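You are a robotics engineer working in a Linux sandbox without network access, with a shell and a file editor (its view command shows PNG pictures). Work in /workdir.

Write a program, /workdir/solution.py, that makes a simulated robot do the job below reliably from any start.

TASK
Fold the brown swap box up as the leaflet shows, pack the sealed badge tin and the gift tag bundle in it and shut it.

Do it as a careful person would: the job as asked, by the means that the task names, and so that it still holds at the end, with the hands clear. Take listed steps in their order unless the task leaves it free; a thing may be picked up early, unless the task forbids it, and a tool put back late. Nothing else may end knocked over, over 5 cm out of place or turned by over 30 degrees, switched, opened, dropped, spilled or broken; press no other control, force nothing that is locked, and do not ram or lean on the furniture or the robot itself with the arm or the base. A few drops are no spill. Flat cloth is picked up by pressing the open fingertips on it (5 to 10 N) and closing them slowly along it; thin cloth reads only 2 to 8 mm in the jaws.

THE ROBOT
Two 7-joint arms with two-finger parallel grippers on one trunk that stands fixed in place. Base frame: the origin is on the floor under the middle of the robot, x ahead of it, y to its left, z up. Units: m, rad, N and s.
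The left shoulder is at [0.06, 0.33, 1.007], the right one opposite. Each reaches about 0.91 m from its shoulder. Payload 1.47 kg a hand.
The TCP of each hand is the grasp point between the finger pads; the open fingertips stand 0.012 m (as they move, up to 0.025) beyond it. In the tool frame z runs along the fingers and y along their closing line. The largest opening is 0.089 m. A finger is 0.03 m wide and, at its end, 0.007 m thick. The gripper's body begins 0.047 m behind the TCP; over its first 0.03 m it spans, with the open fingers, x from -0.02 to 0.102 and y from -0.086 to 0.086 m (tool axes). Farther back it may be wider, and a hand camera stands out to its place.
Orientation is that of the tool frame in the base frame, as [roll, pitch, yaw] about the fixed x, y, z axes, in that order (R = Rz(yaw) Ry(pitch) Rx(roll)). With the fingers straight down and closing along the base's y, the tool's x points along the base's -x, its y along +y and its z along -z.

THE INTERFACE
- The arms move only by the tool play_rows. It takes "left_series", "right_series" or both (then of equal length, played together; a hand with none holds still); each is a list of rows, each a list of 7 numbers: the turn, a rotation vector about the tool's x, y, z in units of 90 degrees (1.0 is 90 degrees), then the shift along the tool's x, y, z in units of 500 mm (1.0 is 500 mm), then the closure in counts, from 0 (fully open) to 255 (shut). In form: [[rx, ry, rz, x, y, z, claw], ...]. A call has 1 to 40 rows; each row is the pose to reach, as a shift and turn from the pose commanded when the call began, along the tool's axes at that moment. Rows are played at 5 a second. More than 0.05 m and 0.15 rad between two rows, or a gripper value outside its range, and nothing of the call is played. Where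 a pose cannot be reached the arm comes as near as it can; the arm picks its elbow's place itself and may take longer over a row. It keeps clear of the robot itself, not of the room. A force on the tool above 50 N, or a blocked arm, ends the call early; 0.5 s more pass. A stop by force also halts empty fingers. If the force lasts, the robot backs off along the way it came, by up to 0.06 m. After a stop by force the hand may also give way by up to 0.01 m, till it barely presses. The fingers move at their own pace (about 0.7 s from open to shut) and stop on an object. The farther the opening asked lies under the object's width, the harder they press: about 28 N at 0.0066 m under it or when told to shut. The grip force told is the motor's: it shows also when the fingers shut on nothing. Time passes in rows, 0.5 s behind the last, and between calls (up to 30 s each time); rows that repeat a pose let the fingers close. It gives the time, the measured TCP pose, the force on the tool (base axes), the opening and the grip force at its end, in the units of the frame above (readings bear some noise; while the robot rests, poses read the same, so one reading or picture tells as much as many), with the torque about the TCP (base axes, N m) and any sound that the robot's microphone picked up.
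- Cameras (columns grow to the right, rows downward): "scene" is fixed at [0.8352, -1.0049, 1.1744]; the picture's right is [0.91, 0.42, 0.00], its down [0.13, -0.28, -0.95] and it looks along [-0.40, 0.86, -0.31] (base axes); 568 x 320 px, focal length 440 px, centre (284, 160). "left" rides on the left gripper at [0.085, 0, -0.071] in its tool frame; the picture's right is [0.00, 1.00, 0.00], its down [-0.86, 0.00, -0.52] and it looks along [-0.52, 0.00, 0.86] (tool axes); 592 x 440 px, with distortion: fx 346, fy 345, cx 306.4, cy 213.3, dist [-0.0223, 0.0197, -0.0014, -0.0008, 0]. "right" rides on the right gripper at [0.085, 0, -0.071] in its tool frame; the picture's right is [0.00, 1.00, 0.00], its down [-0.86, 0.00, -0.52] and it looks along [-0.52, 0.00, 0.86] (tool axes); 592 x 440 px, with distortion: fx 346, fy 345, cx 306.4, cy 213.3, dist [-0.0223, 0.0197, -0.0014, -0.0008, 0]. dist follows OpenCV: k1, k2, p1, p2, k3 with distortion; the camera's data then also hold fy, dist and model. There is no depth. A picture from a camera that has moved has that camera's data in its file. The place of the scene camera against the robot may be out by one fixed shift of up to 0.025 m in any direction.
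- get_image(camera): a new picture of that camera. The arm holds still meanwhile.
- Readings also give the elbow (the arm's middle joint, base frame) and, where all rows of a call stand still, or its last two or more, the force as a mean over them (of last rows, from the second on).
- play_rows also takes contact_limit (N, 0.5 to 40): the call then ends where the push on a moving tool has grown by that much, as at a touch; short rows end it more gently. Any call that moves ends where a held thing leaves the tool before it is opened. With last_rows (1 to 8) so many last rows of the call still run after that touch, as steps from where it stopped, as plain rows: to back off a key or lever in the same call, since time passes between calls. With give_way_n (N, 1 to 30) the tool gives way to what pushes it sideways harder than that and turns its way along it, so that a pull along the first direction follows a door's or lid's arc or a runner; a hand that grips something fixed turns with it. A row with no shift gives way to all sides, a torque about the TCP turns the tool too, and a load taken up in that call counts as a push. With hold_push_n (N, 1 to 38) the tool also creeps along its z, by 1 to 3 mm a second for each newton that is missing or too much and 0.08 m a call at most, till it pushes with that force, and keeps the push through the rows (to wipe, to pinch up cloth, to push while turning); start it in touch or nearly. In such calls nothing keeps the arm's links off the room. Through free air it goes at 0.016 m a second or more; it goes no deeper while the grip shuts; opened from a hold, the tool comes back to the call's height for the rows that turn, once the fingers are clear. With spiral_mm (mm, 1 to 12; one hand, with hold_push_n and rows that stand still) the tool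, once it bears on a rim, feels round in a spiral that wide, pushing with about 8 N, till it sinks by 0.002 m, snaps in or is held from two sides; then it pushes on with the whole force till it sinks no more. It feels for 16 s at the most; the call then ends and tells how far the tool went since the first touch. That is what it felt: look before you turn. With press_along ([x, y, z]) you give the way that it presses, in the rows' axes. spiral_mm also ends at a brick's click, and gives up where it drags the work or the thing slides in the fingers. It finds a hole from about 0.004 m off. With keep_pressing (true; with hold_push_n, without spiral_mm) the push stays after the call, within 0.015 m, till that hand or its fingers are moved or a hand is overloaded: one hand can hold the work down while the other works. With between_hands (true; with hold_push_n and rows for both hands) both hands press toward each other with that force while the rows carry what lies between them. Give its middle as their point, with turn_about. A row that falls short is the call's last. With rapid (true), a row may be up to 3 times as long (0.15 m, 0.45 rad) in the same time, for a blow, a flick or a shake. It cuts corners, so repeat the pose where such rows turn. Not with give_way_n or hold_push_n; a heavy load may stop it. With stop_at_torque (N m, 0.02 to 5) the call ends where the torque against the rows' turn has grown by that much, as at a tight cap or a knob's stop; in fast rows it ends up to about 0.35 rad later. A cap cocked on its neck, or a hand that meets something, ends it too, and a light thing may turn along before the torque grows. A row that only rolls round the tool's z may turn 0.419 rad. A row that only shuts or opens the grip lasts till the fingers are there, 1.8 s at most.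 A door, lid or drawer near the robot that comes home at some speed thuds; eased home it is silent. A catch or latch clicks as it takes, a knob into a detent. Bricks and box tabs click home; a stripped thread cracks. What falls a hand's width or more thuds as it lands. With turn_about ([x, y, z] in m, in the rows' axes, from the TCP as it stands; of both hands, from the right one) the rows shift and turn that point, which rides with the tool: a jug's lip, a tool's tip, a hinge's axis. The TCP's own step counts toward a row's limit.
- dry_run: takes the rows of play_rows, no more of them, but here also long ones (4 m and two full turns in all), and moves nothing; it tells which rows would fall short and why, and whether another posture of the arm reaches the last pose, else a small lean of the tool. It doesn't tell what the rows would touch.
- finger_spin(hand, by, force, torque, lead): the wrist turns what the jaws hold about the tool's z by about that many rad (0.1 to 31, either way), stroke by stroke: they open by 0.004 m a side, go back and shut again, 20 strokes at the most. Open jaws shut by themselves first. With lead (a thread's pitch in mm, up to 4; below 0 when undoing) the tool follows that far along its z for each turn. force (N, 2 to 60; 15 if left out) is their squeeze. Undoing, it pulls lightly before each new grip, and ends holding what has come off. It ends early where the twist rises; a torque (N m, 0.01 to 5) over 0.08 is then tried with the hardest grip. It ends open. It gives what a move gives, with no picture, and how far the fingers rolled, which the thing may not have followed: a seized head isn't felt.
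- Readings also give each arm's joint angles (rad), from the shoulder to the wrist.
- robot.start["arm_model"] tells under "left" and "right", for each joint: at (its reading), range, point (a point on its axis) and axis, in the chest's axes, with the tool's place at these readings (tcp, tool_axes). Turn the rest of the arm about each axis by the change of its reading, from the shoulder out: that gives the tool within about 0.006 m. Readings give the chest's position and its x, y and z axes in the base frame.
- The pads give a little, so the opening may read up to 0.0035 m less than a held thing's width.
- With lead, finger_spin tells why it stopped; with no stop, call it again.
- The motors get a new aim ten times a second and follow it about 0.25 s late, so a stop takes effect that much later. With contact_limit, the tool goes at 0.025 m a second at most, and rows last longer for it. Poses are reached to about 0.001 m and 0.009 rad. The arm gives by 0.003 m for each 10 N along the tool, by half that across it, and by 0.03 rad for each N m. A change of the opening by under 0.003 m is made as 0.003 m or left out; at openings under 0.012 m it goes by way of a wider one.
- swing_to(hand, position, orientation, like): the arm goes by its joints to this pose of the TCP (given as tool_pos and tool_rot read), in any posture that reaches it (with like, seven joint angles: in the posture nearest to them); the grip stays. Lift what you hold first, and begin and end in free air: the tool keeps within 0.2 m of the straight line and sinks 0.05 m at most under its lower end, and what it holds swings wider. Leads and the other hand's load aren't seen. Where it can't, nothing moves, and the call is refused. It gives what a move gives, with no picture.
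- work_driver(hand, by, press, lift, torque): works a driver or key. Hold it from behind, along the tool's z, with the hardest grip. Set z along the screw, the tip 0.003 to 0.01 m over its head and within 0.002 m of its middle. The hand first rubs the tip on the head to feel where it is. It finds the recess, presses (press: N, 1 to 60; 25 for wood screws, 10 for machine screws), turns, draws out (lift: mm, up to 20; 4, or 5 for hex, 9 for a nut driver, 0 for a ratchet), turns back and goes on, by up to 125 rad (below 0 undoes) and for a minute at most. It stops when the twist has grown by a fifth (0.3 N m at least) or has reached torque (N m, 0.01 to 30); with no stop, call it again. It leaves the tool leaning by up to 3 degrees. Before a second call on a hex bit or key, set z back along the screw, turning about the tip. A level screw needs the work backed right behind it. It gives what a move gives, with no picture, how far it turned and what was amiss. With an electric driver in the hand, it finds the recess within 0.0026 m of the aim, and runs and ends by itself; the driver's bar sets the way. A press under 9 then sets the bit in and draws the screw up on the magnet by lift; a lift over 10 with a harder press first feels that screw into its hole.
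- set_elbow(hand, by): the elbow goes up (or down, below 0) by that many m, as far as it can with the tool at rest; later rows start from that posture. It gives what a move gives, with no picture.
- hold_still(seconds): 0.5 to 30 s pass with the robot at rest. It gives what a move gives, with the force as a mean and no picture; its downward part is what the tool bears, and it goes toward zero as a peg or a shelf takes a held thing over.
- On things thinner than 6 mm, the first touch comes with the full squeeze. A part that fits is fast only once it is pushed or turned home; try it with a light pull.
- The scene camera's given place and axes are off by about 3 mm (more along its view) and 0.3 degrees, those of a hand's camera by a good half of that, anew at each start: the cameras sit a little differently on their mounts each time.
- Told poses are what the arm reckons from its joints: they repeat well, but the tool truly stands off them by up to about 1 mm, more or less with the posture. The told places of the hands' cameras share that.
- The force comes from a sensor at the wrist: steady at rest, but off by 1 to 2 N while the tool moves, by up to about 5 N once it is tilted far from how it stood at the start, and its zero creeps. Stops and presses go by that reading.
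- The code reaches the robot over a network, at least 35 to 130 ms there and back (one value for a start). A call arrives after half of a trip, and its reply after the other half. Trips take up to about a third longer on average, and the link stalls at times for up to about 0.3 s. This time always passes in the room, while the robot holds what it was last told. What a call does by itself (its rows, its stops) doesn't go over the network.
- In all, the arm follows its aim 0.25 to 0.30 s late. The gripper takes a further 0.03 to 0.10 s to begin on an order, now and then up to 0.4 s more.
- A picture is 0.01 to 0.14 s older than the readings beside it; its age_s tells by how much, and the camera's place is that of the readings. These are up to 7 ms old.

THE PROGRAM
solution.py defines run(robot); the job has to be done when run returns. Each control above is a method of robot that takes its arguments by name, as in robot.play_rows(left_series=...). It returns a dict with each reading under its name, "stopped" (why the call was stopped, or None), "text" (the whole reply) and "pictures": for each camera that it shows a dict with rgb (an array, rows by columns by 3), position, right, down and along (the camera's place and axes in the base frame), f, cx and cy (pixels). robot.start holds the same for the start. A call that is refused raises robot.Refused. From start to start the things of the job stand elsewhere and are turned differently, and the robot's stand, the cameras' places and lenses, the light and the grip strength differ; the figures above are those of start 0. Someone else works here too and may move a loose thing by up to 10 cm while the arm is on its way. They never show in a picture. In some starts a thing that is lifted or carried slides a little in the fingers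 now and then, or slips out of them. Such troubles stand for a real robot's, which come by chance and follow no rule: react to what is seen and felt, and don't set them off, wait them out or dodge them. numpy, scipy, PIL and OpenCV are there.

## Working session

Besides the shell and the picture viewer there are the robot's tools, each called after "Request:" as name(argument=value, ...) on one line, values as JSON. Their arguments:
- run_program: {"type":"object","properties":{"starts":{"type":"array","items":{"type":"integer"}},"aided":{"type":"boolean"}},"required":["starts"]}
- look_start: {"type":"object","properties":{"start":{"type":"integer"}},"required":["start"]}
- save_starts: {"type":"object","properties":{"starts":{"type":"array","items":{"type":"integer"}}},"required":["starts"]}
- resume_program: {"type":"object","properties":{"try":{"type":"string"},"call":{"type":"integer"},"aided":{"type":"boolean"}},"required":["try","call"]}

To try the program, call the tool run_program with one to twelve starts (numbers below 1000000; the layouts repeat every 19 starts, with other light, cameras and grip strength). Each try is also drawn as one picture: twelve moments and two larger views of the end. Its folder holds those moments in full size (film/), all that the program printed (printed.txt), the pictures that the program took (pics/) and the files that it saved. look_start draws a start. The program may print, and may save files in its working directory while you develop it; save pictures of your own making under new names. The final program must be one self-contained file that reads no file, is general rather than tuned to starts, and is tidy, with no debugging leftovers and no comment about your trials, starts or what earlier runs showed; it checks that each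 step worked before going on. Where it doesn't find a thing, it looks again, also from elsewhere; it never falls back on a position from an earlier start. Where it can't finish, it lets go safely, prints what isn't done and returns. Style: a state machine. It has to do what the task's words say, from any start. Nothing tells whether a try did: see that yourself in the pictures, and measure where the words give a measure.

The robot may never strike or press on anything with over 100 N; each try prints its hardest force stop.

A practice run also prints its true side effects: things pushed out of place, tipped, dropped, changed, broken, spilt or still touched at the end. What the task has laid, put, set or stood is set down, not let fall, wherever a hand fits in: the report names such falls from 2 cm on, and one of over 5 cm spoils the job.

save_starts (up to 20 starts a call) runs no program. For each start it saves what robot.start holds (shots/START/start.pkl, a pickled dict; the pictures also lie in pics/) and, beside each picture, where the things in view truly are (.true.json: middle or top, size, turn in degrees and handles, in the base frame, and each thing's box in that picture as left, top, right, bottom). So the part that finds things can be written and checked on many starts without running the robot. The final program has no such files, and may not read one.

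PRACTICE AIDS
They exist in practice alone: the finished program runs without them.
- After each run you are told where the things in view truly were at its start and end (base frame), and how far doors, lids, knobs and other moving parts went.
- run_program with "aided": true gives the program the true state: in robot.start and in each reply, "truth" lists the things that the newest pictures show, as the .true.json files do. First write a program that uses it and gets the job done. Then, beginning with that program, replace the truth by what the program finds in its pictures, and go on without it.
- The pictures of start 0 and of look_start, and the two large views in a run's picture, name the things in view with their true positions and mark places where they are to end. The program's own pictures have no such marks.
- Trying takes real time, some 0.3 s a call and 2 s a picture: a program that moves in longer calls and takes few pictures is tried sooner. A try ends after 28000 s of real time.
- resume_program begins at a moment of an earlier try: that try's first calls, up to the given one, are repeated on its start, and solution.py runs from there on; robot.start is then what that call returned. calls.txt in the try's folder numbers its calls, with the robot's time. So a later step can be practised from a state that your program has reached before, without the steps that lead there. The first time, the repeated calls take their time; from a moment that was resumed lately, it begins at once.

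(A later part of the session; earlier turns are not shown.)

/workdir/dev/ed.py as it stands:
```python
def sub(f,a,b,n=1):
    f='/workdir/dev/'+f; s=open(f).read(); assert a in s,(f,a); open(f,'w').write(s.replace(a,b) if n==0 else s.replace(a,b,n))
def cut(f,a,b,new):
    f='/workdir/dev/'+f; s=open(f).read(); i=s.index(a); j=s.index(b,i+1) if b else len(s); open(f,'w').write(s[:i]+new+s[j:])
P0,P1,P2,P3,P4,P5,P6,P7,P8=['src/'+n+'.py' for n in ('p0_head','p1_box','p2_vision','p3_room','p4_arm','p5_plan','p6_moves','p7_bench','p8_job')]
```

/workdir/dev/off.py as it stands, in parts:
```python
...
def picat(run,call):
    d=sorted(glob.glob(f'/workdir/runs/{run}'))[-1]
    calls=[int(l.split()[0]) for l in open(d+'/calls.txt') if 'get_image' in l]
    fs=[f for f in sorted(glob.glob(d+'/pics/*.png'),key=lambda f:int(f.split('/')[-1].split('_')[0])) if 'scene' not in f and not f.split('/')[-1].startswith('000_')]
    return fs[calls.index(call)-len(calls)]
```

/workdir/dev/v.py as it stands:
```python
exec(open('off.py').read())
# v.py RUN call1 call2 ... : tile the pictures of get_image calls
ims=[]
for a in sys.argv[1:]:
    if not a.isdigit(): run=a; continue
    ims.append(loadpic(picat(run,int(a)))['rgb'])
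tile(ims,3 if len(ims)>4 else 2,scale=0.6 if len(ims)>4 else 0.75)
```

Request:
run_program(starts=[1,3,5,7,11,12,14,15,18], aided=true)

```text
start 1: the program ran to its end; ended at 1354 s after 680 calls; force stops 1, the hardest at 50 N; side effects: none; picture: runs/078_start1/film.png
truly, at the start (base frame, m): brown swap box middle [0.546, 0.045, 0.737], turned -35.0 degrees; sealed badge tin middle [0.757, -0.054, 0.743], turned 149.0 degrees; brown swap box inside top [0.547, 0.047, 0.738], turned -35.0 degrees; gift tag bundle middle [0.573, 0.302, 0.746], turned -123.0 degrees; brown swap box inner wall middle [0.461, -0.076, 0.737], turned to 0.0 degrees (shut 90.0, open 0.0); brown swap box wall top middle [0.475, -0.056, 0.737], turned to 0.0 degrees (shut 90.0, open 0.0); brown swap box front wall middle [0.489, -0.035, 0.737], turned to -0.0 degrees (shut 90.0, open 0.0); brown swap box right front ear middle [0.568, -0.093, 0.736], turned to 0.0 degrees (shut 90.0, open 0.0); tape measure case middle [0.319, 0.007, 0.771], turned -30.0 degrees; brown swap box left front ear middle [0.408, 0.019, 0.737], turned to -0.0 degrees (shut 90.0, open 0.0); brown swap box left back ear middle [0.521, 0.181, 0.737], turned to 0.0 degrees (shut 90.0, open 0.0); brown swap box left side middle [0.465, 0.102, 0.737], turned to -0.0 degrees (shut 90.0, open 0.0); brown swap box left lid wing middle [0.584, 0.255, 0.736], turned to -0.0 degrees (shut 90.0, open 0.0); brown swap box right side middle [0.626, -0.011, 0.736], turned to 0.0 degrees (shut 90.0, open 0.0); brown swap box back wall middle [0.602, 0.126, 0.737], turned to 0.0 degrees (shut 90.0, open 0.0); brown swap box lid middle [0.655, 0.202, 0.737], turned to -0.0 degrees (shut 90.0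, open 0.0)
truly, at the end (base frame, m): brown swap box middle [0.609, -0.053, 0.736], turned 28.0 degrees; brown swap box inside top [0.608, -0.051, 0.738], turned 28.0 degrees
truly, parts that move: brown swap box inner wall turns from 90 (shut) to 0 (open) degrees: 0 at the start, 0 to 118.3 on the way, 93.1 at the end; brown swap box wall top turns from 90 (shut) to 0 (open) degrees: 0 at the start, 0 to 87.7 on the way, 86 at the end; brown swap box front wall turns from 90 (shut) to 0 (open) degrees: -0 at the start, -0.1 to 90.7 on the way, 89.3 at the end; brown swap box right front ear turns from 90 (shut) to 0 (open) degrees: 0 at the start, -6.9 to 91 on the way, 89.5 at the end; brown swap box left front ear turns from 90 (shut) to 0 (open) degrees: -0 at the start, -25.6 to 91 on the way, 89.5 at the end; brown swap box left back ear turns from 90 (shut) to 0 (open) degrees: 0 at the start, -25.6 to 94.1 on the way, 89.5 at the end; brown swap box left side turns from 90 (shut) to 0 (open) degrees: -0 at the start, -0 to 145.9 on the way, 89.5 at the end; brown swap box left lid wing turns from 90 (shut) to 0 (open) degrees: -0 at the start, -0 to 163.6 on the way, 90 at the end
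Trying to fold the left side up: stopped in row 24 (left hand): the held thing left the tool; the commanded po
Trying to fold the left side up: the tags is gone from its place
Trying to roll the inner wall in: stopped in row 3 (left hand): the force on the tool passed its limit at 50 N
Trying to raise the back wall: stopped in row 13 (left hand): the held thing left the tool; the commanded pose
The box is folded, packed and shut.

start 3: the program ran to its end; ended at 1218 s after 610 calls; force stops 0; side effects: none; picture: runs/078_start3/film.png
truly, at the start (base frame, m): brown swap box middle [0.555, 0.085, 0.736], turned -27.0 degrees; sealed badge tin middle [0.729, -0.003, 0.743], turned 113.0 degrees; brown swap box inside top [0.556, 0.087, 0.738], turned -27.0 degrees; gift tag bundle middle [0.5, 0.278, 0.745], turned 62.0 degrees; brown swap box inner wall middle [0.487, -0.046, 0.736], turned to -0.0 degrees (shut 90.0, open 0.0); brown swap box left back ear middle [0.514, 0.217, 0.736], turned to -0.0 degrees (shut 90.0, open 0.0); brown swap box wall top middle [0.499, -0.024, 0.736], turned to -0.0 degrees (shut 90.0, open 0.0); brown swap box left lid wing middle [0.567, 0.298, 0.736], turned to -0.0 degrees (shut 90.0, open 0.0); brown swap box front wall middle [0.51, -0.002, 0.736], turned to -0.0 degrees (shut 90.0, open 0.0); tape measure case middle [0.354, 0.042, 0.771], turned -30.0 degrees; brown swap box left side middle [0.468, 0.13, 0.736], turned to -0.0 degrees (shut 90.0, open 0.0); brown swap box right front ear middle [0.596, -0.049, 0.736], turned to -0.0 degrees (shut 90.0, open 0.0); brown swap box left front ear middle [0.422, 0.041, 0.736], turned to -0.0 degrees (shut 90.0, open 0.0); brown swap box back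 wall middle [0.601, 0.172, 0.736], turned to -0.0 degrees (shut 90.0, open 0.0); brown swap box lid middle [0.644, 0.255, 0.736], turned to 0.0 degrees (shut 90.0, open 0.0); brown swap box lid flap middle [0.685, 0.333, 0.736], turned to 0.0 degrees (shut 90.0, open 0.0)
truly, at the end (base frame, m): brown swap box inside top [0.51, 0.129, 0.738], turned 22.0 degrees
truly, parts that move: brown swap box inner wall turns from 90 (shut) to 0 (open) degrees: -0 at the start, -0 to 132.5 on the way, 94.8 at the end; brown swap box left back ear turns from 90 (shut) to 0 (open) degrees: -0 at the start, -15 to 92.4 on the way, 89.4 at the end; brown swap box wall top turns from 90 (shut) to 0 (open) degrees: -0 at the start, -0.5 to 86.1 on the way, 84.2 at the end; brown swap box left lid wing turns from 90 (shut) to 0 (open) degrees: -0 at the start, -0.1 to 166.6 on the way, 90.8 at the end; brown swap box front wall turns from 90 (shut) to 0 (open) degrees: -0 at the start, -0.1 to 90.8 on the way, 89.3 at the end; brown swap box left side turns from 90 (shut) to 0 (open) degrees: -0 at the start, -0 to 142.4 on the way, 89.3 at the end; brown swap box right front ear turns from 90 (shut) to 0 (open) degrees: -0 at the start, -7.6 to 90.9 on the way, 89.5 at the end; brown swap box left front ear turns from 90 (shut) to 0 (open) degrees: -0 at the start, -15 to 90.9 on the way, 89.5 at the end
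Trying to pack the tags: the fingers missed the tags
The box is folded, packed and shut.

start 5: the program ran to its end; ended at 1289 s after 637 calls; force stops 0; side effects: none; picture: runs/078_start5/film.png
truly, at the start (base frame, m): brown swap box middle [0.606, 0.158, 0.736], turned -22.0 degrees; sealed badge tin middle [0.838, -0.064, 0.743], turned 157.0 degrees; brown swap box inside top [0.606, 0.16, 0.738], turned -22.0 degrees; gift tag bundle middle [0.639, 0.344, 0.746], turned 30.0 degrees; brown swap box left back ear middle [0.55, 0.285, 0.737], turned to 0.0 degrees (shut 90.0, open 0.0); brown swap box left side middle [0.514, 0.194, 0.736], turned to 0.0 degrees (shut 90.0, open 0.0); brown swap box left lid wing middle [0.595, 0.371, 0.736], turned to 0.0 degrees (shut 90.0, open 0.0); brown swap box back wall middle [0.642, 0.249, 0.736], turned to -0.0 degrees (shut 90.0, open 0.0); tape measure case middle [0.389, 0.077, 0.771], turned -30.0 degrees; brown swap box left front ear middle [0.478, 0.101, 0.736], turned to 0.0 degrees (shut 90.0, open 0.0); brown swap box lid middle [0.676, 0.336, 0.736], turned to 0.0 degrees (shut 90.0, open 0.0); brown swap box lid flap middle [0.708, 0.418, 0.736], turned to 0.0 degrees (shut 90.0, open 0.0); brown swap box front wall middle [0.569, 0.067, 0.736], turned to -0.0 degrees (shut 90.0, open 0.0); brown swap box wall top middle [0.56, 0.043, 0.736], turned to -0.0 degrees (shut 90.0, open 0.0); brown swap box right back ear middle [0.733, 0.213, 0.736], turned to 0.0 degrees (shut 90.0, open 0.0); brown swap box right lid wing middle [0.759, 0.306, 0.736], turned to 0.0 degrees (shut 90.0, open 0.0)
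truly, at the end (base frame, m): brown swap box middle [0.557, 0.067, 0.736], turned 22.0 degrees; brown swap box inside top [0.557, 0.069, 0.738], turned 22.0 degrees
truly, parts that move: brown swap box left back ear turns from 90 (shut) to 0 (open) degrees: 0 at the start, -15 to 92.5 on the way, 89.5 at the end; brown swap box left side turns from 90 (shut) to 0 (open) degrees: 0 at the start, 0 to 142.4 on the way, 89.4 at the end; brown swap box left lid wing turns from 90 (shut) to 0 (open) degrees: 0 at the start, 0 to 172 on the way, 92.8 at the end; brown swap box back wall turns from 90 (shut) to 0 (open) degrees: -0 at the start, -1.3 to 90.6 on the way, 89.2 at the end; brown swap box left front ear turns from 90 (shut) to 0 (open) degrees: 0 at the start, -15 to 90.9 on the way, 89.5 at the end; brown swap box lid turns from 90 (shut) to 0 (open) degrees: 0 at the start, -2.4 to 93.4 on the way, 93.4 at the end; brown swap box lid flap turns from 90 (shut) to 0 (open) degrees: 0 at the start, -2.3 to 109.8 on the way, 86.6 at the end; brown swap box front wall turns from 90 (shut) to 0 (open) degrees: -0 at the start, -0.1 to 90.7 on the way, 89.3 at the end
The box is folded, packed and shut.

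start 7: the program did not end by itself; ended at 29753 s after 15603 calls; force stops 0; side effects: none; picture: runs/078_start7/film.png
truly, at the start (base frame, m): brown swap box middle [0.599, -0.119, 0.737], turned -32.0 degrees; sealed badge tin middle [0.828, -0.063, 0.743], turned -57.0 degrees; brown swap box inside top [0.6, -0.117, 0.738], turned -32.0 degrees; gift tag bundle middle [0.621, 0.287, 0.743], turned -26.0 degrees; brown swap box left front ear middle [0.463, -0.151, 0.737], turned to -0.0 degrees (shut 90.0, open 0.0); brown swap box wall top middle [0.533, -0.223, 0.737], turned to -0.0 degrees (shut 90.0, open 0.0); brown swap box front wall middle [0.547, -0.202, 0.737], turned to -0.2 degrees (shut 90.0, open 0.0); brown swap box inner wall middle [0.52, -0.243, 0.737], turned to 0.0 degrees (shut 90.0, open 0.0); brown swap box left side middle [0.516, -0.066, 0.737], turned to -0.0 degrees (shut 90.0, open 0.0); tape measure case middle [0.319, 0.007, 0.771], turned -30.0 degrees; brown swap box right front ear middle [0.628, -0.256, 0.737], turned to -0.0 degrees (shut 90.0, open 0.0); brown swap box left back ear middle [0.569, 0.016, 0.737], turned to 0.0 degrees (shut 90.0, open 0.0); brown swap box right side middle [0.682, -0.171, 0.737], turned to -0.0 degrees (shut 90.0, open 0.0); brown swap box back wall middle [0.652, -0.036, 0.737], turned to 0.0 degrees (shut 90.0, open 0.0); brown swap box right back ear middle [0.734, -0.089, 0.737], turned to 0.0 degrees (shut 90.0, open 0.0); brown swap box left lid wing middle [0.629, 0.092, 0.737], turned to 0.0 degrees (shut 90.0, open 0.0)
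truly, at the end (base frame, m): brown swap box middle [0.588, -0.022, 0.736], turned 21.0 degrees; sealed badge tin middle [0.828, -0.063, 0.743], turned -57.0 degrees; brown swap box inside top [0.587, -0.02, 0.738], turned 21.0 degrees; gift tag bundle middle [0.387, 0.099, 0.743], turned 180.0 degrees; brown swap box left lid wing middle [0.463, 0.107, 0.817], turned to 94.3 degrees (shut 90.0, open 0.0); brown swap box lid flap middle [0.505, 0.195, 0.859], turned to 48.1 degrees (shut 90.0, open 0.0); brown swap box lid middle [0.527, 0.138, 0.802], turned to -0.2 degrees (shut 90.0, open 0.0); tape measure case middle [0.319, 0.007, 0.771], turned -30.0 degrees; brown swap box left back ear middle [0.512, 0.029, 0.758], turned to 87.3 degrees (shut 90.0, open 0.0); brown swap box right lid wing middle [0.595, 0.157, 0.817], turned to 94.4 degrees (shut 90.0, open 0.0); brown swap box back wall middle [0.554, 0.067, 0.749], turned to 34.7 degrees (shut 90.0, open 0.0); brown swap box left side middle [0.516, -0.049, 0.758], turned to 89.1 degrees (shut 90.0, open 0.0); brown swap box right back ear middle [0.61, 0.067, 0.758], turned to 86.7 degrees (shut 90.0, open 0.0); brown swap box left front ear middle [0.568, -0.108, 0.758], turned to 89.5 degrees (shut 90.0, open 0.0); brown swap box wall top middle [0.614, -0.09, 0.78], turned to 87.9 degrees (shut 90.0, open 0.0); brown swap box right side middle [0.66, 0.006, 0.758], turned to 89.1 degrees (shut 90.0, open 0.0)
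truly, parts that move: brown swap box left front ear turns from 90 (shut) to 0 (open) degrees: -0 at the start, -14.8 to 90.9 on the way, 89.5 at the end; brown swap box wall top turns from 90 (shut) to 0 (open) degrees: -0 at the start, -0.4 to 88.3 on the way, 87.9 at the end; brown swap box front wall turns from 90 (shut) to 0 (open) degrees: -0.2 at the start, -0.2 to 90.7 on the way, 89.3 at the end; brown swap box inner wall turns from 90 (shut) to 0 (open) degrees: 0 at the start, 0 to 113.4 on the way, 91.1 at the end; brown swap box left side turns from 90 (shut) to 0 (open) degrees: -0 at the start, -0.1 to 142.3 on the way, 89.1 at the end; brown swap box right front ear turns from 90 (shut) to 0 (open) degrees: -0 at the start, -7 to 90.9 on the way, 89.5 at the end; brown swap box left back ear turns from 90 (shut) to 0 (open) degrees: 0 at the start, -14.7 to 93.3 on the way, 87.3 at the end; brown swap box right side turns from 90 (shut) to 0 (open) degrees: -0 at the start, -0 to 138.5 on the way, 89.1 at the end

start 11: the program ran to its end; ended at 1393 s after 725 calls; force stops 0; side effects: tape measure was pushed out of place; picture: runs/078_start11/film.png
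truly, at the start (base frame, m): brown swap box middle [0.553, -0.003, 0.737], turned -34.0 degrees; sealed badge tin middle [0.75, -0.041, 0.743], turned -16.0 degrees; brown swap box inside top [0.554, -0.002, 0.738], turned -34.0 degrees; gift tag bundle middle [0.578, 0.24, 0.746], turned 163.0 degrees; brown swap box inner wall middle [0.47, -0.125, 0.737], turned to -0.0 degrees (shut 90.0, open 0.0); brown swap box wall top middle [0.484, -0.105, 0.737], turned to -0.0 degrees (shut 90.0, open 0.0); brown swap box front wall middle [0.498, -0.084, 0.737], turned to -0.0 degrees (shut 90.0, open 0.0); brown swap box left front ear middle [0.416, -0.031, 0.737], turned to -0.0 degrees (shut 90.0, open 0.0); brown swap box right front ear middle [0.577, -0.141, 0.736], turned to 0.0 degrees (shut 90.0, open 0.0); tape measure case middle [0.319, 0.007, 0.771], turned -30.0 degrees; brown swap box left side middle [0.472, 0.052, 0.737], turned to -0.0 degrees (shut 90.0, open 0.0); brown swap box right side middle [0.634, -0.059, 0.736], turned to 0.0 degrees (shut 90.0, open 0.0); brown swap box left back ear middle [0.528, 0.133, 0.737], turned to 0.0 degrees (shut 90.0, open 0.0); brown swap box left lid wing middle [0.59, 0.207, 0.736], turned to -0.0 degrees (shut 90.0, open 0.0); brown swap box back wall middle [0.609, 0.078, 0.737], turned to -0.0 degrees (shut 90.0, open 0.0); brown swap box right back ear middle [0.689, 0.022, 0.736], turned to 0.0 degrees (shut 90.0, open 0.0)
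truly, at the end (base frame, m): brown swap box middle [0.622, -0.053, 0.736], turned 21.0 degrees; brown swap box inside top [0.621, -0.051, 0.738], turned 21.0 degrees
truly, parts that move: brown swap box inner wall turns from 90 (shut) to 0 (open) degrees: -0 at the start, -0 to 121.1 on the way, 92.5 at the end; brown swap box wall top turns from 90 (shut) to 0 (open) degrees: -0 at the start, -0.9 to 88.3 on the way, 86.5 at the end; brown swap box front wall turns from 90 (shut) to 0 (open) degrees: -0 at the start, -0.1 to 90.7 on the way, 89.3 at the end; brown swap box left front ear turns from 90 (shut) to 0 (open) degrees: -0 at the start, -23.2 to 90.9 on the way, 89.5 at the end; brown swap box right front ear turns from 90 (shut) to 0 (open) degrees: 0 at the start, -8.8 to 90.9 on the way, 89.5 at the end; brown swap box left side turns from 90 (shut) to 0 (open) degrees: -0 at the start, -0 to 145 on the way, 89.2 at the end; brown swap box right side turns from 90 (shut) to 0 (open) degrees: 0 at the start, 0 to 139.4 on the way, 89.2 at the end; brown swap box left back ear turns from 90 (shut) to 0 (open) degrees: 0 at the start, -23.2 to 93.5 on the way, 89.4 at the end
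Trying to fold the left side up: the finger slid off the card's edge
Trying to fold the left side up: the finger slid off the card's edge
Trying to pack the tags: stopped in row 5 (left hand): the held thing left the tool; the commanded pose is now
Trying to pack the tags: the fingers missed the tags
Trying to pack the tags: left hand out of reach, approached as far as the arm can: row 26 (row 26: joint 7 at 
Trying to pack the tags: the left hand finds no place to look from
The box is folded, packed and shut.

start 12: the program ran to its end; ended at 1180 s after 579 calls; force stops 0; side effects: none; picture: runs/078_start12/film.png
truly, at the start (base frame, m): brown swap box middle [0.512, 0.02, 0.736], turned -29.0 degrees; sealed badge tin middle [0.753, 0.079, 0.743], turned 176.0 degrees; brown swap box inside top [0.513, 0.022, 0.738], turned -29.0 degrees; gift tag bundle middle [0.495, 0.319, 0.743], turned -7.0 degrees; brown swap box left lid wing middle [0.529, 0.233, 0.736], turned to 0.0 degrees (shut 90.0, open 0.0); brown swap box left back ear middle [0.474, 0.153, 0.736], turned to 0.0 degrees (shut 90.0, open 0.0); brown swap box inner wall middle [0.44, -0.109, 0.736], turned to 0.0 degrees (shut 90.0, open 0.0); brown swap box wall top middle [0.452, -0.087, 0.736], turned to 0.0 degrees (shut 90.0, open 0.0); brown swap box front wall middle [0.464, -0.065, 0.736], turned to -0.0 degrees (shut 90.0, open 0.0); brown swap box right front ear middle [0.549, -0.115, 0.736], turned to -0.0 degrees (shut 90.0, open 0.0); brown swap box lid middle [0.605, 0.188, 0.736], turned to 0.0 degrees (shut 90.0, open 0.0); brown swap box left front ear middle [0.378, -0.02, 0.736], turned to -0.0 degrees (shut 90.0, open 0.0); brown swap box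 lid flap middle [0.648, 0.265, 0.736], turned to 0.0 degrees (shut 90.0, open 0.0); tape measure case middle [0.319, 0.077, 0.771], turned -30.0 degrees; brown swap box back wall middle [0.56, 0.106, 0.736], turned to -0.0 degrees (shut 90.0, open 0.0); brown swap box left side middle [0.426, 0.068, 0.736], turned to 0.0 degrees (shut 90.0, open 0.0)
truly, at the end (base frame, m): brown swap box middle [0.558, 0.052, 0.736], turned 14.0 degrees; brown swap box inside top [0.557, 0.054, 0.738], turned 14.0 degrees
truly, parts that move: brown swap box left lid wing turns from 90 (shut) to 0 (open) degrees: 0 at the start, 0 to 172 on the way, 94.2 at the end; brown swap box left back ear turns from 90 (shut) to 0 (open) degrees: 0 at the start, -15.3 to 94.2 on the way, 89.5 at the end; brown swap box inner wall turns from 90 (shut) to 0 (open) degrees: 0 at the start, 0 to 131.1 on the way, 94.3 at the end; brown swap box wall top turns from 90 (shut) to 0 (open) degrees: 0 at the start, -0.7 to 86.8 on the way, 84.7 at the end; brown swap box front wall turns from 90 (shut) to 0 (open) degrees: -0 at the start, -0.1 to 90.7 on the way, 89.3 at the end; brown swap box right front ear turns from 90 (shut) to 0 (open) degrees: -0 at the start, -8.4 to 90.8 on the way, 89.5 at the end; brown swap box lid turns from 90 (shut) to 0 (open) degrees: 0 at the start, -0.4 to 92.3 on the way, 92.3 at the end; brown swap box left front ear turns from 90 (shut) to 0 (open) degrees: -0 at the start, -15.3 to 90.8 on the way, 89.5 at the end
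The box is folded, packed and shut.

start 14: the program ran to its end; ended at 1341 s after 661 calls; force stops 0; side effects: none; picture: runs/078_start14/film.png
truly, at the start (base frame, m): brown swap box middle [0.633, 0.0, 0.737], turned 178.0 degrees; sealed badge tin middle [0.812, -0.084, 0.743], turned 93.0 degrees; brown swap box inside top [0.633, -0.002, 0.738], turned 178.0 degrees; gift tag bundle middle [0.508, 0.161, 0.743], turned 152.0 degrees; brown swap box right lid wing middle [0.539, -0.191, 0.737], turned to 0.0 degrees (shut 90.0, open 0.0); brown swap box lid middle [0.627, -0.191, 0.737], turned to 0.0 degrees (shut 90.0, open 0.0); brown swap box lid flap middle [0.625, -0.28, 0.737], turned to 0.1 degrees (shut 90.0, open 0.0); brown swap box right back ear middle [0.533, -0.095, 0.737], turned to 0.0 degrees (shut 90.0, open 0.0); brown swap box back wall middle [0.63, -0.098, 0.737], turned to 0.0 degrees (shut 90.0, open 0.0); brown swap box left lid wing middle [0.716, -0.197, 0.737], turned to 0.0 degrees (shut 90.0, open 0.0); tape measure case middle [0.354, -0.099, 0.771], turned -30.0 degrees; brown swap box right front ear middle [0.539, 0.103, 0.737], turned to -0.0 degrees (shut 90.0, open 0.0); brown swap box left back ear middle [0.728, -0.101, 0.737], turned to 0.0 degrees (shut 90.0, open 0.0); brown swap box right side middle [0.535, 0.003, 0.737], turned to -0.0 degrees (shut 90.0, open 0.0); brown swap box inner wall middle [0.638, 0.147, 0.737], turned to 0.0 degrees (shut 90.0, open 0.0); brown swap box wall top middle [0.637, 0.123, 0.737], turned to -0.0 degrees (shut 90.0, open 0.0)
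truly, at the end (base frame, m): brown swap box middle [0.607, -0.099, 0.736], turned 169.0 degrees; sealed badge tin middle [0.812, -0.084, 0.743], turned 93.0 degrees; brown swap box inside top [0.606, -0.1, 0.738], turned 169.0 degrees; gift tag bundle middle [0.582, -0.085, 0.746], turned 169.0 degrees; brown swap box lid flap middle [0.561, -0.324, 0.862], turned to 47.8 degrees (shut 90.0, open 0.0)
truly, parts that move: brown swap box right lid wing turns from 90 (shut) to 0 (open) degrees: 0 at the start, -0.4 to 172 on the way, 95.3 at the end; brown swap box lid turns from 90 (shut) to 0 (open) degrees: 0 at the start, -0.4 to 8.9 on the way, 0.1 at the end; brown swap box lid flap turns from 90 (shut) to 0 (open) degrees: 0.1 at the start, -1.2 to 49.8 on the way, 47.8 at the end; brown swap box right back ear turns from 90 (shut) to 0 (open) degrees: 0 at the start, -23.4 to 94 on the way, 87 at the end; brown swap box back wall turns from 90 (shut) to 0 (open) degrees: 0 at the start, -1.3 to 90.6 on the way, 35.4 at the end; brown swap box left lid wing turns from 90 (shut) to 0 (open) degrees: 0 at the start, 0 to 168.7 on the way, 93.5 at the end; brown swap box right front ear turns from 90 (shut) to 0 (open) degrees: -0 at the start, -23.4 to 90.9 on the way, 89.5 at the end; brown swap box left back ear turns from 90 (shut) to 0 (open) degrees: 0 at the start, -5.2 to 97 on the way, 87 at the end
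Trying to raise the front wall: the finger slid off the card's edge
Trying to pack the tin: the tin is gone from its place
Trying to pack the tin: the tin is gone from its place
Trying to pack the tin: the tin is gone from its place
Trying to pack the tin: the tin is gone from its place
Trying to pack the tin: the tin is gone from its place
Not done: pack the tin; shut the lid.

start 15: the program ran to its end; ended at 1230 s after 619 calls; force stops 0; side effects: none; picture: runs/078_start15/film.png
truly, at the start (base frame, m): brown swap box middle [0.533, -0.06, 0.736], turned -35.0 degrees; sealed badge tin middle [0.76, -0.134, 0.743], turned -151.0 degrees; brown swap box inside top [0.534, -0.059, 0.738], turned -35.0 degrees; gift tag bundle middle [0.398, 0.138, 0.743], turned -39.0 degrees; brown swap box left back ear middle [0.509, 0.076, 0.736], turned to 0.0 degrees (shut 90.0, open 0.0); brown swap box left lid wing middle [0.572, 0.15, 0.736], turned to 0.0 degrees (shut 90.0, open 0.0); tape measure case middle [0.319, 0.007, 0.771], turned -30.0 degrees; brown swap box inner wall middle [0.449, -0.181, 0.736], turned to 0.0 degrees (shut 90.0, open 0.0); brown swap box wall top middle [0.463, -0.161, 0.736], turned to 0.0 degrees (shut 90.0, open 0.0); brown swap box left side middle [0.453, -0.004, 0.736], turned to 0.0 degrees (shut 90.0, open 0.0); brown swap box front wall middle [0.477, -0.141, 0.736], turned to -0.0 degrees (shut 90.0, open 0.0); brown swap box left front ear middle [0.396, -0.086, 0.736], turned to -0.0 degrees (shut 90.0, open 0.0); brown swap box right front ear middle [0.556, -0.198, 0.736], turned to -0.0 degrees (shut 90.0, open 0.0); brown swap box back wall middle [0.59, 0.021, 0.736], turned to -0.0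 degrees (shut 90.0, open 0.0); brown swap box lid middle [0.643, 0.097, 0.736], turned to 0.0 degrees (shut 90.0, open 0.0); brown swap box lid flap middle [0.693, 0.17, 0.736], turned to 0.0 degrees (shut 90.0, open 0.0)
truly, at the end (base frame, m): brown swap box inside top [0.54, 0.011, 0.738], turned 7.0 degrees
truly, parts that move: brown swap box left back ear turns from 90 (shut) to 0 (open) degrees: 0 at the start, -21.2 to 90.1 on the way, 89.5 at the end; brown swap box left lid wing turns from 90 (shut) to 0 (open) degrees: 0 at the start, 0 to 172 on the way, 94.2 at the end; brown swap box inner wall turns from 90 (shut) to 0 (open) degrees: 0 at the start, 0 to 120 on the way, 92.6 at the end; brown swap box wall top turns from 90 (shut) to 0 (open) degrees: 0 at the start, -0.1 to 87.6 on the way, 86.4 at the end; brown swap box left side turns from 90 (shut) to 0 (open) degrees: 0 at the start, 0 to 144.2 on the way, 89.3 at the end; brown swap box front wall turns from 90 (shut) to 0 (open) degrees: -0 at the start, -0.2 to 90.7 on the way, 89.3 at the end; brown swap box left front ear turns from 90 (shut) to 0 (open) degrees: -0 at the start, -21.2 to 90.9 on the way, 89.5 at the end; brown swap box right front ear turns from 90 (shut) to 0 (open) degrees: -0 at the start, -6 to 90.9 on the way, 89.5 at the end
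The box is folded, packed and shut.

start 18: the program ran to its end; ended at 1247 s after 597 calls; force stops 0; side effects: none; picture: runs/078_start18/film.png
truly, at the start (base frame, m): brown swap box middle [0.536, 0.009, 0.736], turned -31.0 degrees; sealed badge tin middle [0.719, -0.08, 0.743], turned -81.0 degrees; brown swap box inside top [0.537, 0.01, 0.738], turned -31.0 degrees; gift tag bundle middle [0.432, 0.191, 0.743], turned 62.0 degrees; brown swap box inner wall middle [0.46, -0.118, 0.736], turned to 0.0 degrees (shut 90.0, open 0.0); brown swap box wall top middle [0.473, -0.097, 0.736], turned to 0.0 degrees (shut 90.0, open 0.0); brown swap box front wall middle [0.486, -0.076, 0.736], turned to -0.0 degrees (shut 90.0, open 0.0); brown swap box left front ear middle [0.4, -0.028, 0.736], turned to -0.0 degrees (shut 90.0, open 0.0); brown swap box right front ear middle [0.569, -0.128, 0.736], turned to -0.0 degrees (shut 90.0, open 0.0); tape measure case middle [0.319, 0.007, 0.771], turned -30.0 degrees; brown swap box left back ear middle [0.501, 0.142, 0.736], turned to 0.0 degrees (shut 90.0, open 0.0); brown swap box left side middle [0.451, 0.059, 0.736], turned to 0.0 degrees (shut 90.0, open 0.0); brown swap box right side middle [0.62, -0.041, 0.736], turned to 0.0 degrees (shut 90.0, open 0.0); brown swap box left lid wing middle [0.558, 0.221, 0.736], turned to 0.0 degrees (shut 90.0, open 0.0); brown swap box back wall middle [0.586, 0.093, 0.736], turned to -0.0 degrees (shut 90.0, open 0.0); brown swap box lid middle [0.633, 0.173, 0.736], turned to 0.0 degrees (shut 90.0, open 0.0)
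truly, at the end (base frame, m): brown swap box middle [0.623, -0.173, 0.736], turned 21.0 degrees; brown swap box inside top [0.622, -0.172, 0.738], turned 21.0 degrees
truly, parts that move: brown swap box inner wall turns from 90 (shut) to 0 (open) degrees: 0 at the start, 0 to 117.8 on the way, 92.5 at the end; brown swap box wall top turns from 90 (shut) to 0 (open) degrees: 0 at the start, 0 to 88.1 on the way, 86.5 at the end; brown swap box front wall turns from 90 (shut) to 0 (open) degrees: -0 at the start, -0.1 to 90.7 on the way, 89.3 at the end; brown swap box left front ear turns from 90 (shut) to 0 (open) degrees: -0 at the start, -24.8 to 90.9 on the way, 89.5 at the end; brown swap box right front ear turns from 90 (shut) to 0 (open) degrees: -0 at the start, -8.6 to 90.9 on the way, 89.5 at the end; brown swap box left back ear turns from 90 (shut) to 0 (open) degrees: 0 at the start, -24.8 to 91.9 on the way, 89.4 at the end; brown swap box left side turns from 90 (shut) to 0 (open) degrees: 0 at the start, 0 to 145.6 on the way, 89.4 at the end; brown swap box right side turns from 90 (shut) to 0 (open) degrees: 0 at the start, 0 to 139.3 on the way, 89.4 at the end
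The box is folded, packed and shut.
```

```bash
cd /workdir/dev
cd ../runs; sed -n '/== pack the tags/,$p' 078_start7/log.txt | head -14 | cut -c1-130; echo; sed -n '/== pack the tin/,$p' 078_start14/log.txt | grep -v "see\|recover" | head -24 | cut -c1-130; echo; grep -v "^\[[0-9]*\]     [lr] " 078_start11/log.txt | sed -n '/== pack the tags/,/== shut/p' | cut -c1-170; du -sh 078_start7
```

```text
[494] == pack the tags  t=1044 tags err(12,-5) tilt 0
[494]   transfer tags left tilt 12 cost 6.7 [0.399 0.094] 139 -> [ 0.562 -0.029] 21
[498]     done
[505]   see l69+r70 m=0.92 err(1.2,1.8,-0.1) BE+ 95/87 W- 106/94
[505] == pack the tags  t=1068 tags err(12,-4) tilt 0
[505]   transfer tags left tilt 12 cost 5.8 [0.399 0.095] 146 -> [ 0.562 -0.029] 21
[510]     done
[517]   see l72+r73 m=0.92 err(1.5,1.8,-0.0) BE+ 95/87 W- 107/94
[517] == pack the tags  t=1093 tags err(12,-3) tilt 0
[517]   transfer tags left tilt 12 cost 5.5 [0.399 0.096] 148 -> [ 0.562 -0.029] 21
[522]     done
[529]   see l75+r76 m=0.93 err(1.3,2.0,-0.1) BE+ 95/87 W- 108/94
[529] == pack the tags  t=1118 tags err(12,-2) tilt 0
[529]   transfer tags left tilt 12 cost 5.6 [0.399 0.097] 150 -> [ 0.562 -0.029] 21

[600] == pack the tin  t=1227
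[600]   transfer tin right tilt 30 cost 6.3 [ 0.813 -0.084] 258 -> [0.41 0.  ] 0
Trying to pack the tin: the tin is gone from its place
[613] == pack the tin  t=1251
[613]   transfer tin right tilt 30 cost 6.3 [ 0.813 -0.084] 261 -> [0.41 0.  ] 0
Trying to pack the tin: the tin is gone from its place
[626] == pack the tin  t=1275
[626]   transfer tin right tilt 30 cost 6.3 [ 0.814 -0.084] 268 -> [0.41 0.  ] 0
Trying to pack the tin: the tin is gone from its place
[639] == pack the tin  t=1300
[639]   transfer tin right tilt 30 cost 6.3 [ 0.814 -0.086] 258 -> [0.41 0.  ] 0
Trying to pack the tin: the tin is gone from its place
[652] == pack the tin  t=1322
[652]   transfer tin right tilt 30 cost 6.3 [ 0.814 -0.084] 260 -> [0.41 0.  ] 0
Trying to pack the tin: the tin is gone from its place
[658] == finish 
Not done: pack the tin; shut the lid.
[661] final S-=89 S+=89 FE-=90 FE+=90 BE-=87 BE+=87 FW=89 WT=85 IW=94 BW=35 LID=0 W-=94 W+=95 FL=48 t=1341

[577] == pack the tags  t=1139 tin err(5,1) tilt 0
[577]   transfer tags left tilt 0 cost 0.0 [0.364 0.103] 359 -> [ 0.595 -0.06 ] 21
[585]    !! stopped in row 5 (left hand): the held thing left the tool; the commanded pose is now the measured one
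Trying to pack the tags: stopped in row 5 (left hand): the held thing left the tool; the commanded pose is now the measured one
[585] == recover off(2,-0,0)
[595]   see l81+r82 m=0.89 err(1.8,-0.3,0.1) W- 85/94
[595] == pack the tags  t=1163 tin err(5,0) tilt 0
[595]   transfer tags left tilt 0 cost 0.0 [0.361 0.104] 358 -> [ 0.594 -0.06 ] 21
Trying to pack the tags: the fingers missed the tags
[603] == recover 
[612]   see l84+r85 m=0.92 err(1.7,-0.3,-0.0) W- 86/94
[612] == pack the tags  t=1189 tin err(5,-0) tilt 0
[612]   transfer tags left tilt 58 cost 17.6 [0.447 0.068] 351 -> [ 0.41 -0.1 ] 120
[620]     cost 719 0l:carry{reach: 4, roll: 675, room: 12}
[621]    * left hand out of reach, approached as far as the arm can: row 26 (row 26: joint 7 at its end (1 is at the shoulder); short by 0.008 m and 0.087 rad)
Trying to pack the tags: left hand out of reach, approached as far as the arm can: row 26 (row 26: joint 7 at its end (1 is at the shoulder); short by 0.008 m and 0.087 r
[621] == recover 
[626]    * left hand out of reach, approached as far as the arm can: row 1 (row 1: joint 7 at its end (1 is at the shoulder); short by 0.023 m and 0.0 rad)
[628]    * left hand out of reach, approached as far as the arm can: row 1 (row 1: joint 7 at its end (1 is at the shoulder); short by 0.011 m and 0.017 rad)
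[629]    * left hand out of reach, approached as far as the arm can: row 1 (row 1: the arm would meet the robot's body; short by 0.021 m and 0.0 rad)
[630]    * left hand out of reach, approached as far as the arm can: row 1 (row 1: the arm would meet the robot's body; short by 0.027 m and 0.0 rad)
[631]    * left hand out of reach, approached as far as the arm can: row 1 (row 1: the arm would meet the robot's body; short by 0.027 m and 0.0 rad)
Trying to pack the tags: the left hand finds no place to look from
[631] == recover 
[632]    * left hand out of reach, approached as far as the arm can: row 1 (row 1: joint 7 at its end (1 is at the shoulder); short by 0.024 m and 0.0 rad)
[633]    * left hand out of reach, approached as far as the arm can: row 1 (row 1: the arm would meet the robot's body; short by 0.025 m and 0.0 rad)
[641]   see l87+r88 m=0.91 err(1.5,-0.7,-0.3) W- 85/94
[641] == pack the tags  t=1235 tin err(5,0) tilt 0
[641]   transfer tags left tilt -12 cost 0.8 [ 0.379 -0.017] 247 -> [ 0.595 -0.06 ] 20
[652]    agreement 0.84
[656]     done tin err(5,0) tilt 0
[663]   see l91+r92 m=0.92 err(1.5,0.1,-0.2) BE+ 94/87 W- 85/94
[663] == pack the tin  t=1272 tin err(5,1) tilt 0
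[663]   transfer tin right tilt 0 cost 0.0 [ 0.662 -0.345] 127 -> [ 0.65  -0.037] 291
[673]    agreement 0.88
[677]     done
[684]   see r95+l96 m=0.89 err(1.6,-0.2,-0.3) BE+ 95/87 W- 85/94
[684] == shut the lid  t=1309 tin err(5,1) tilt 0
1.2G	078_start7
```

```bash
cd /workdir/dev; grep get_image ../runs/078_start7/calls.txt | awk '$1>485 && $1<500' | cut -d' ' -f1 | tr '\n' ' '; grep get_image ../runs/078_start14/calls.txt | awk '$1>595 && $1<612' | cut -d' ' -f1| tr '\n' ' '; grep get_image ../runs/078_start11/calls.txt | awk '$1>577 && $1<645' | cut -d' ' -f1| tr '\n' ' '; awk '$1>580 && $1<640' ../runs/078_start11/trace.txt | grep -v "swin" | cut -c1-120 | head -36; ls ../runs/078_start7/pics | wc -l;  grep -c get_image ../runs/078_start7/calls.txt
```

```text
491 494 498 597 600 605 610 581 592 595 600 609 612 617 638 641 582 play  L[-186,237,36] w85 F[1,0,0]  
583 play contact=6 L[-185,237,14] w84 F[1,0,1]  
584 play  L[-185,237,5] w48 F[1,0,1]  
585 play  L[-171,215,42] w41 F[1,0,0]  stopped in row 5 (left hand): the held t
586 play  L[-171,215,82] w41 F[1,0,0]  
587 play  L[-171,215,86] w63 F[1,0,0]  
588 play  L[-171,216,141] w63 F[1,0,0]  
589 play  L[-177,224,186] w63 F[1,0,0]  
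591 play  L[-114,133,305] w89 F[1,0,0]  
598 play  L[-199,258,193] w85 F[1,0,0]  
599 play  L[-185,237,89] w85 F[1,0,0]  
601 play  L[-185,238,37] w85 F[1,0,1]  
602 play contact=6 L[-185,239,14] w85 F[1,0,1]  
603 play  L[-186,239,4] w42 F[1,0,0]  
604 play  L[-186,239,8] w64 F[1,0,1]  
605 play  L[-185,238,63] w64 F[1,0,0]  
606 play  L[-202,264,186] w64 F[1,0,0]  
608 play  L[-114,133,305] w88 F[1,0,0]  
615 play  L[-131,193,198] w84 F[1,0,0]  
616 play  L[-117,173,97] w84 F[1,0,1]  
618 play  L[-121,174,44] w84 F[1,0,1]  
619 play contact=6 L[-122,174,22] w84 F[1,0,1]  
620 play  L[-118,181,17] w48 F[1,0,1]  
621 play  L[-221,122,45] w48 F[1,0,1]  
622 play contact=4 L[-221,123,17] w48 F[1,0,1]  stopped in row 12 (left hand): the force
623 play  L[-220,122,19] w62 F[1,0,1]  
624 play  L[-218,121,59] w62 F[1,0,1]  
625 play  L[-215,117,62] w84 F[1,0,1]  
626 play  L[-215,117,64] w84 F[1,0,1]  
627 play  L[-215,117,114] w84 F[1,1,1]  
628 play  L[-216,118,134] w84 F[1,0,1]  
629 play  L[-217,118,143] w84 F[1,0,1]  
630 play  L[-216,118,143] w84 F[1,0,1]  
631 play  L[-216,118,143] w84 F[1,0,1]  
632 play  L[-217,118,144] w84 F[1,0,1]  
633 play  L[-216,118,144] w84 F[1,0,1]  
7694
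3844
```

```bash
cd /workdir/dev; python3 - <<'E'
exec(open('ed.py').read())
sub('off.py',"return fs[calls.index(call)-len(calls)]","return fs[calls.index(call)-(len(calls) if len(fs)<len(calls) else 0)]")
E
python3 v.py 078_start7 491 494 498 078_start14 597 605 610 078_start11 600 617 638 && echo ok
```

```text
ok
```

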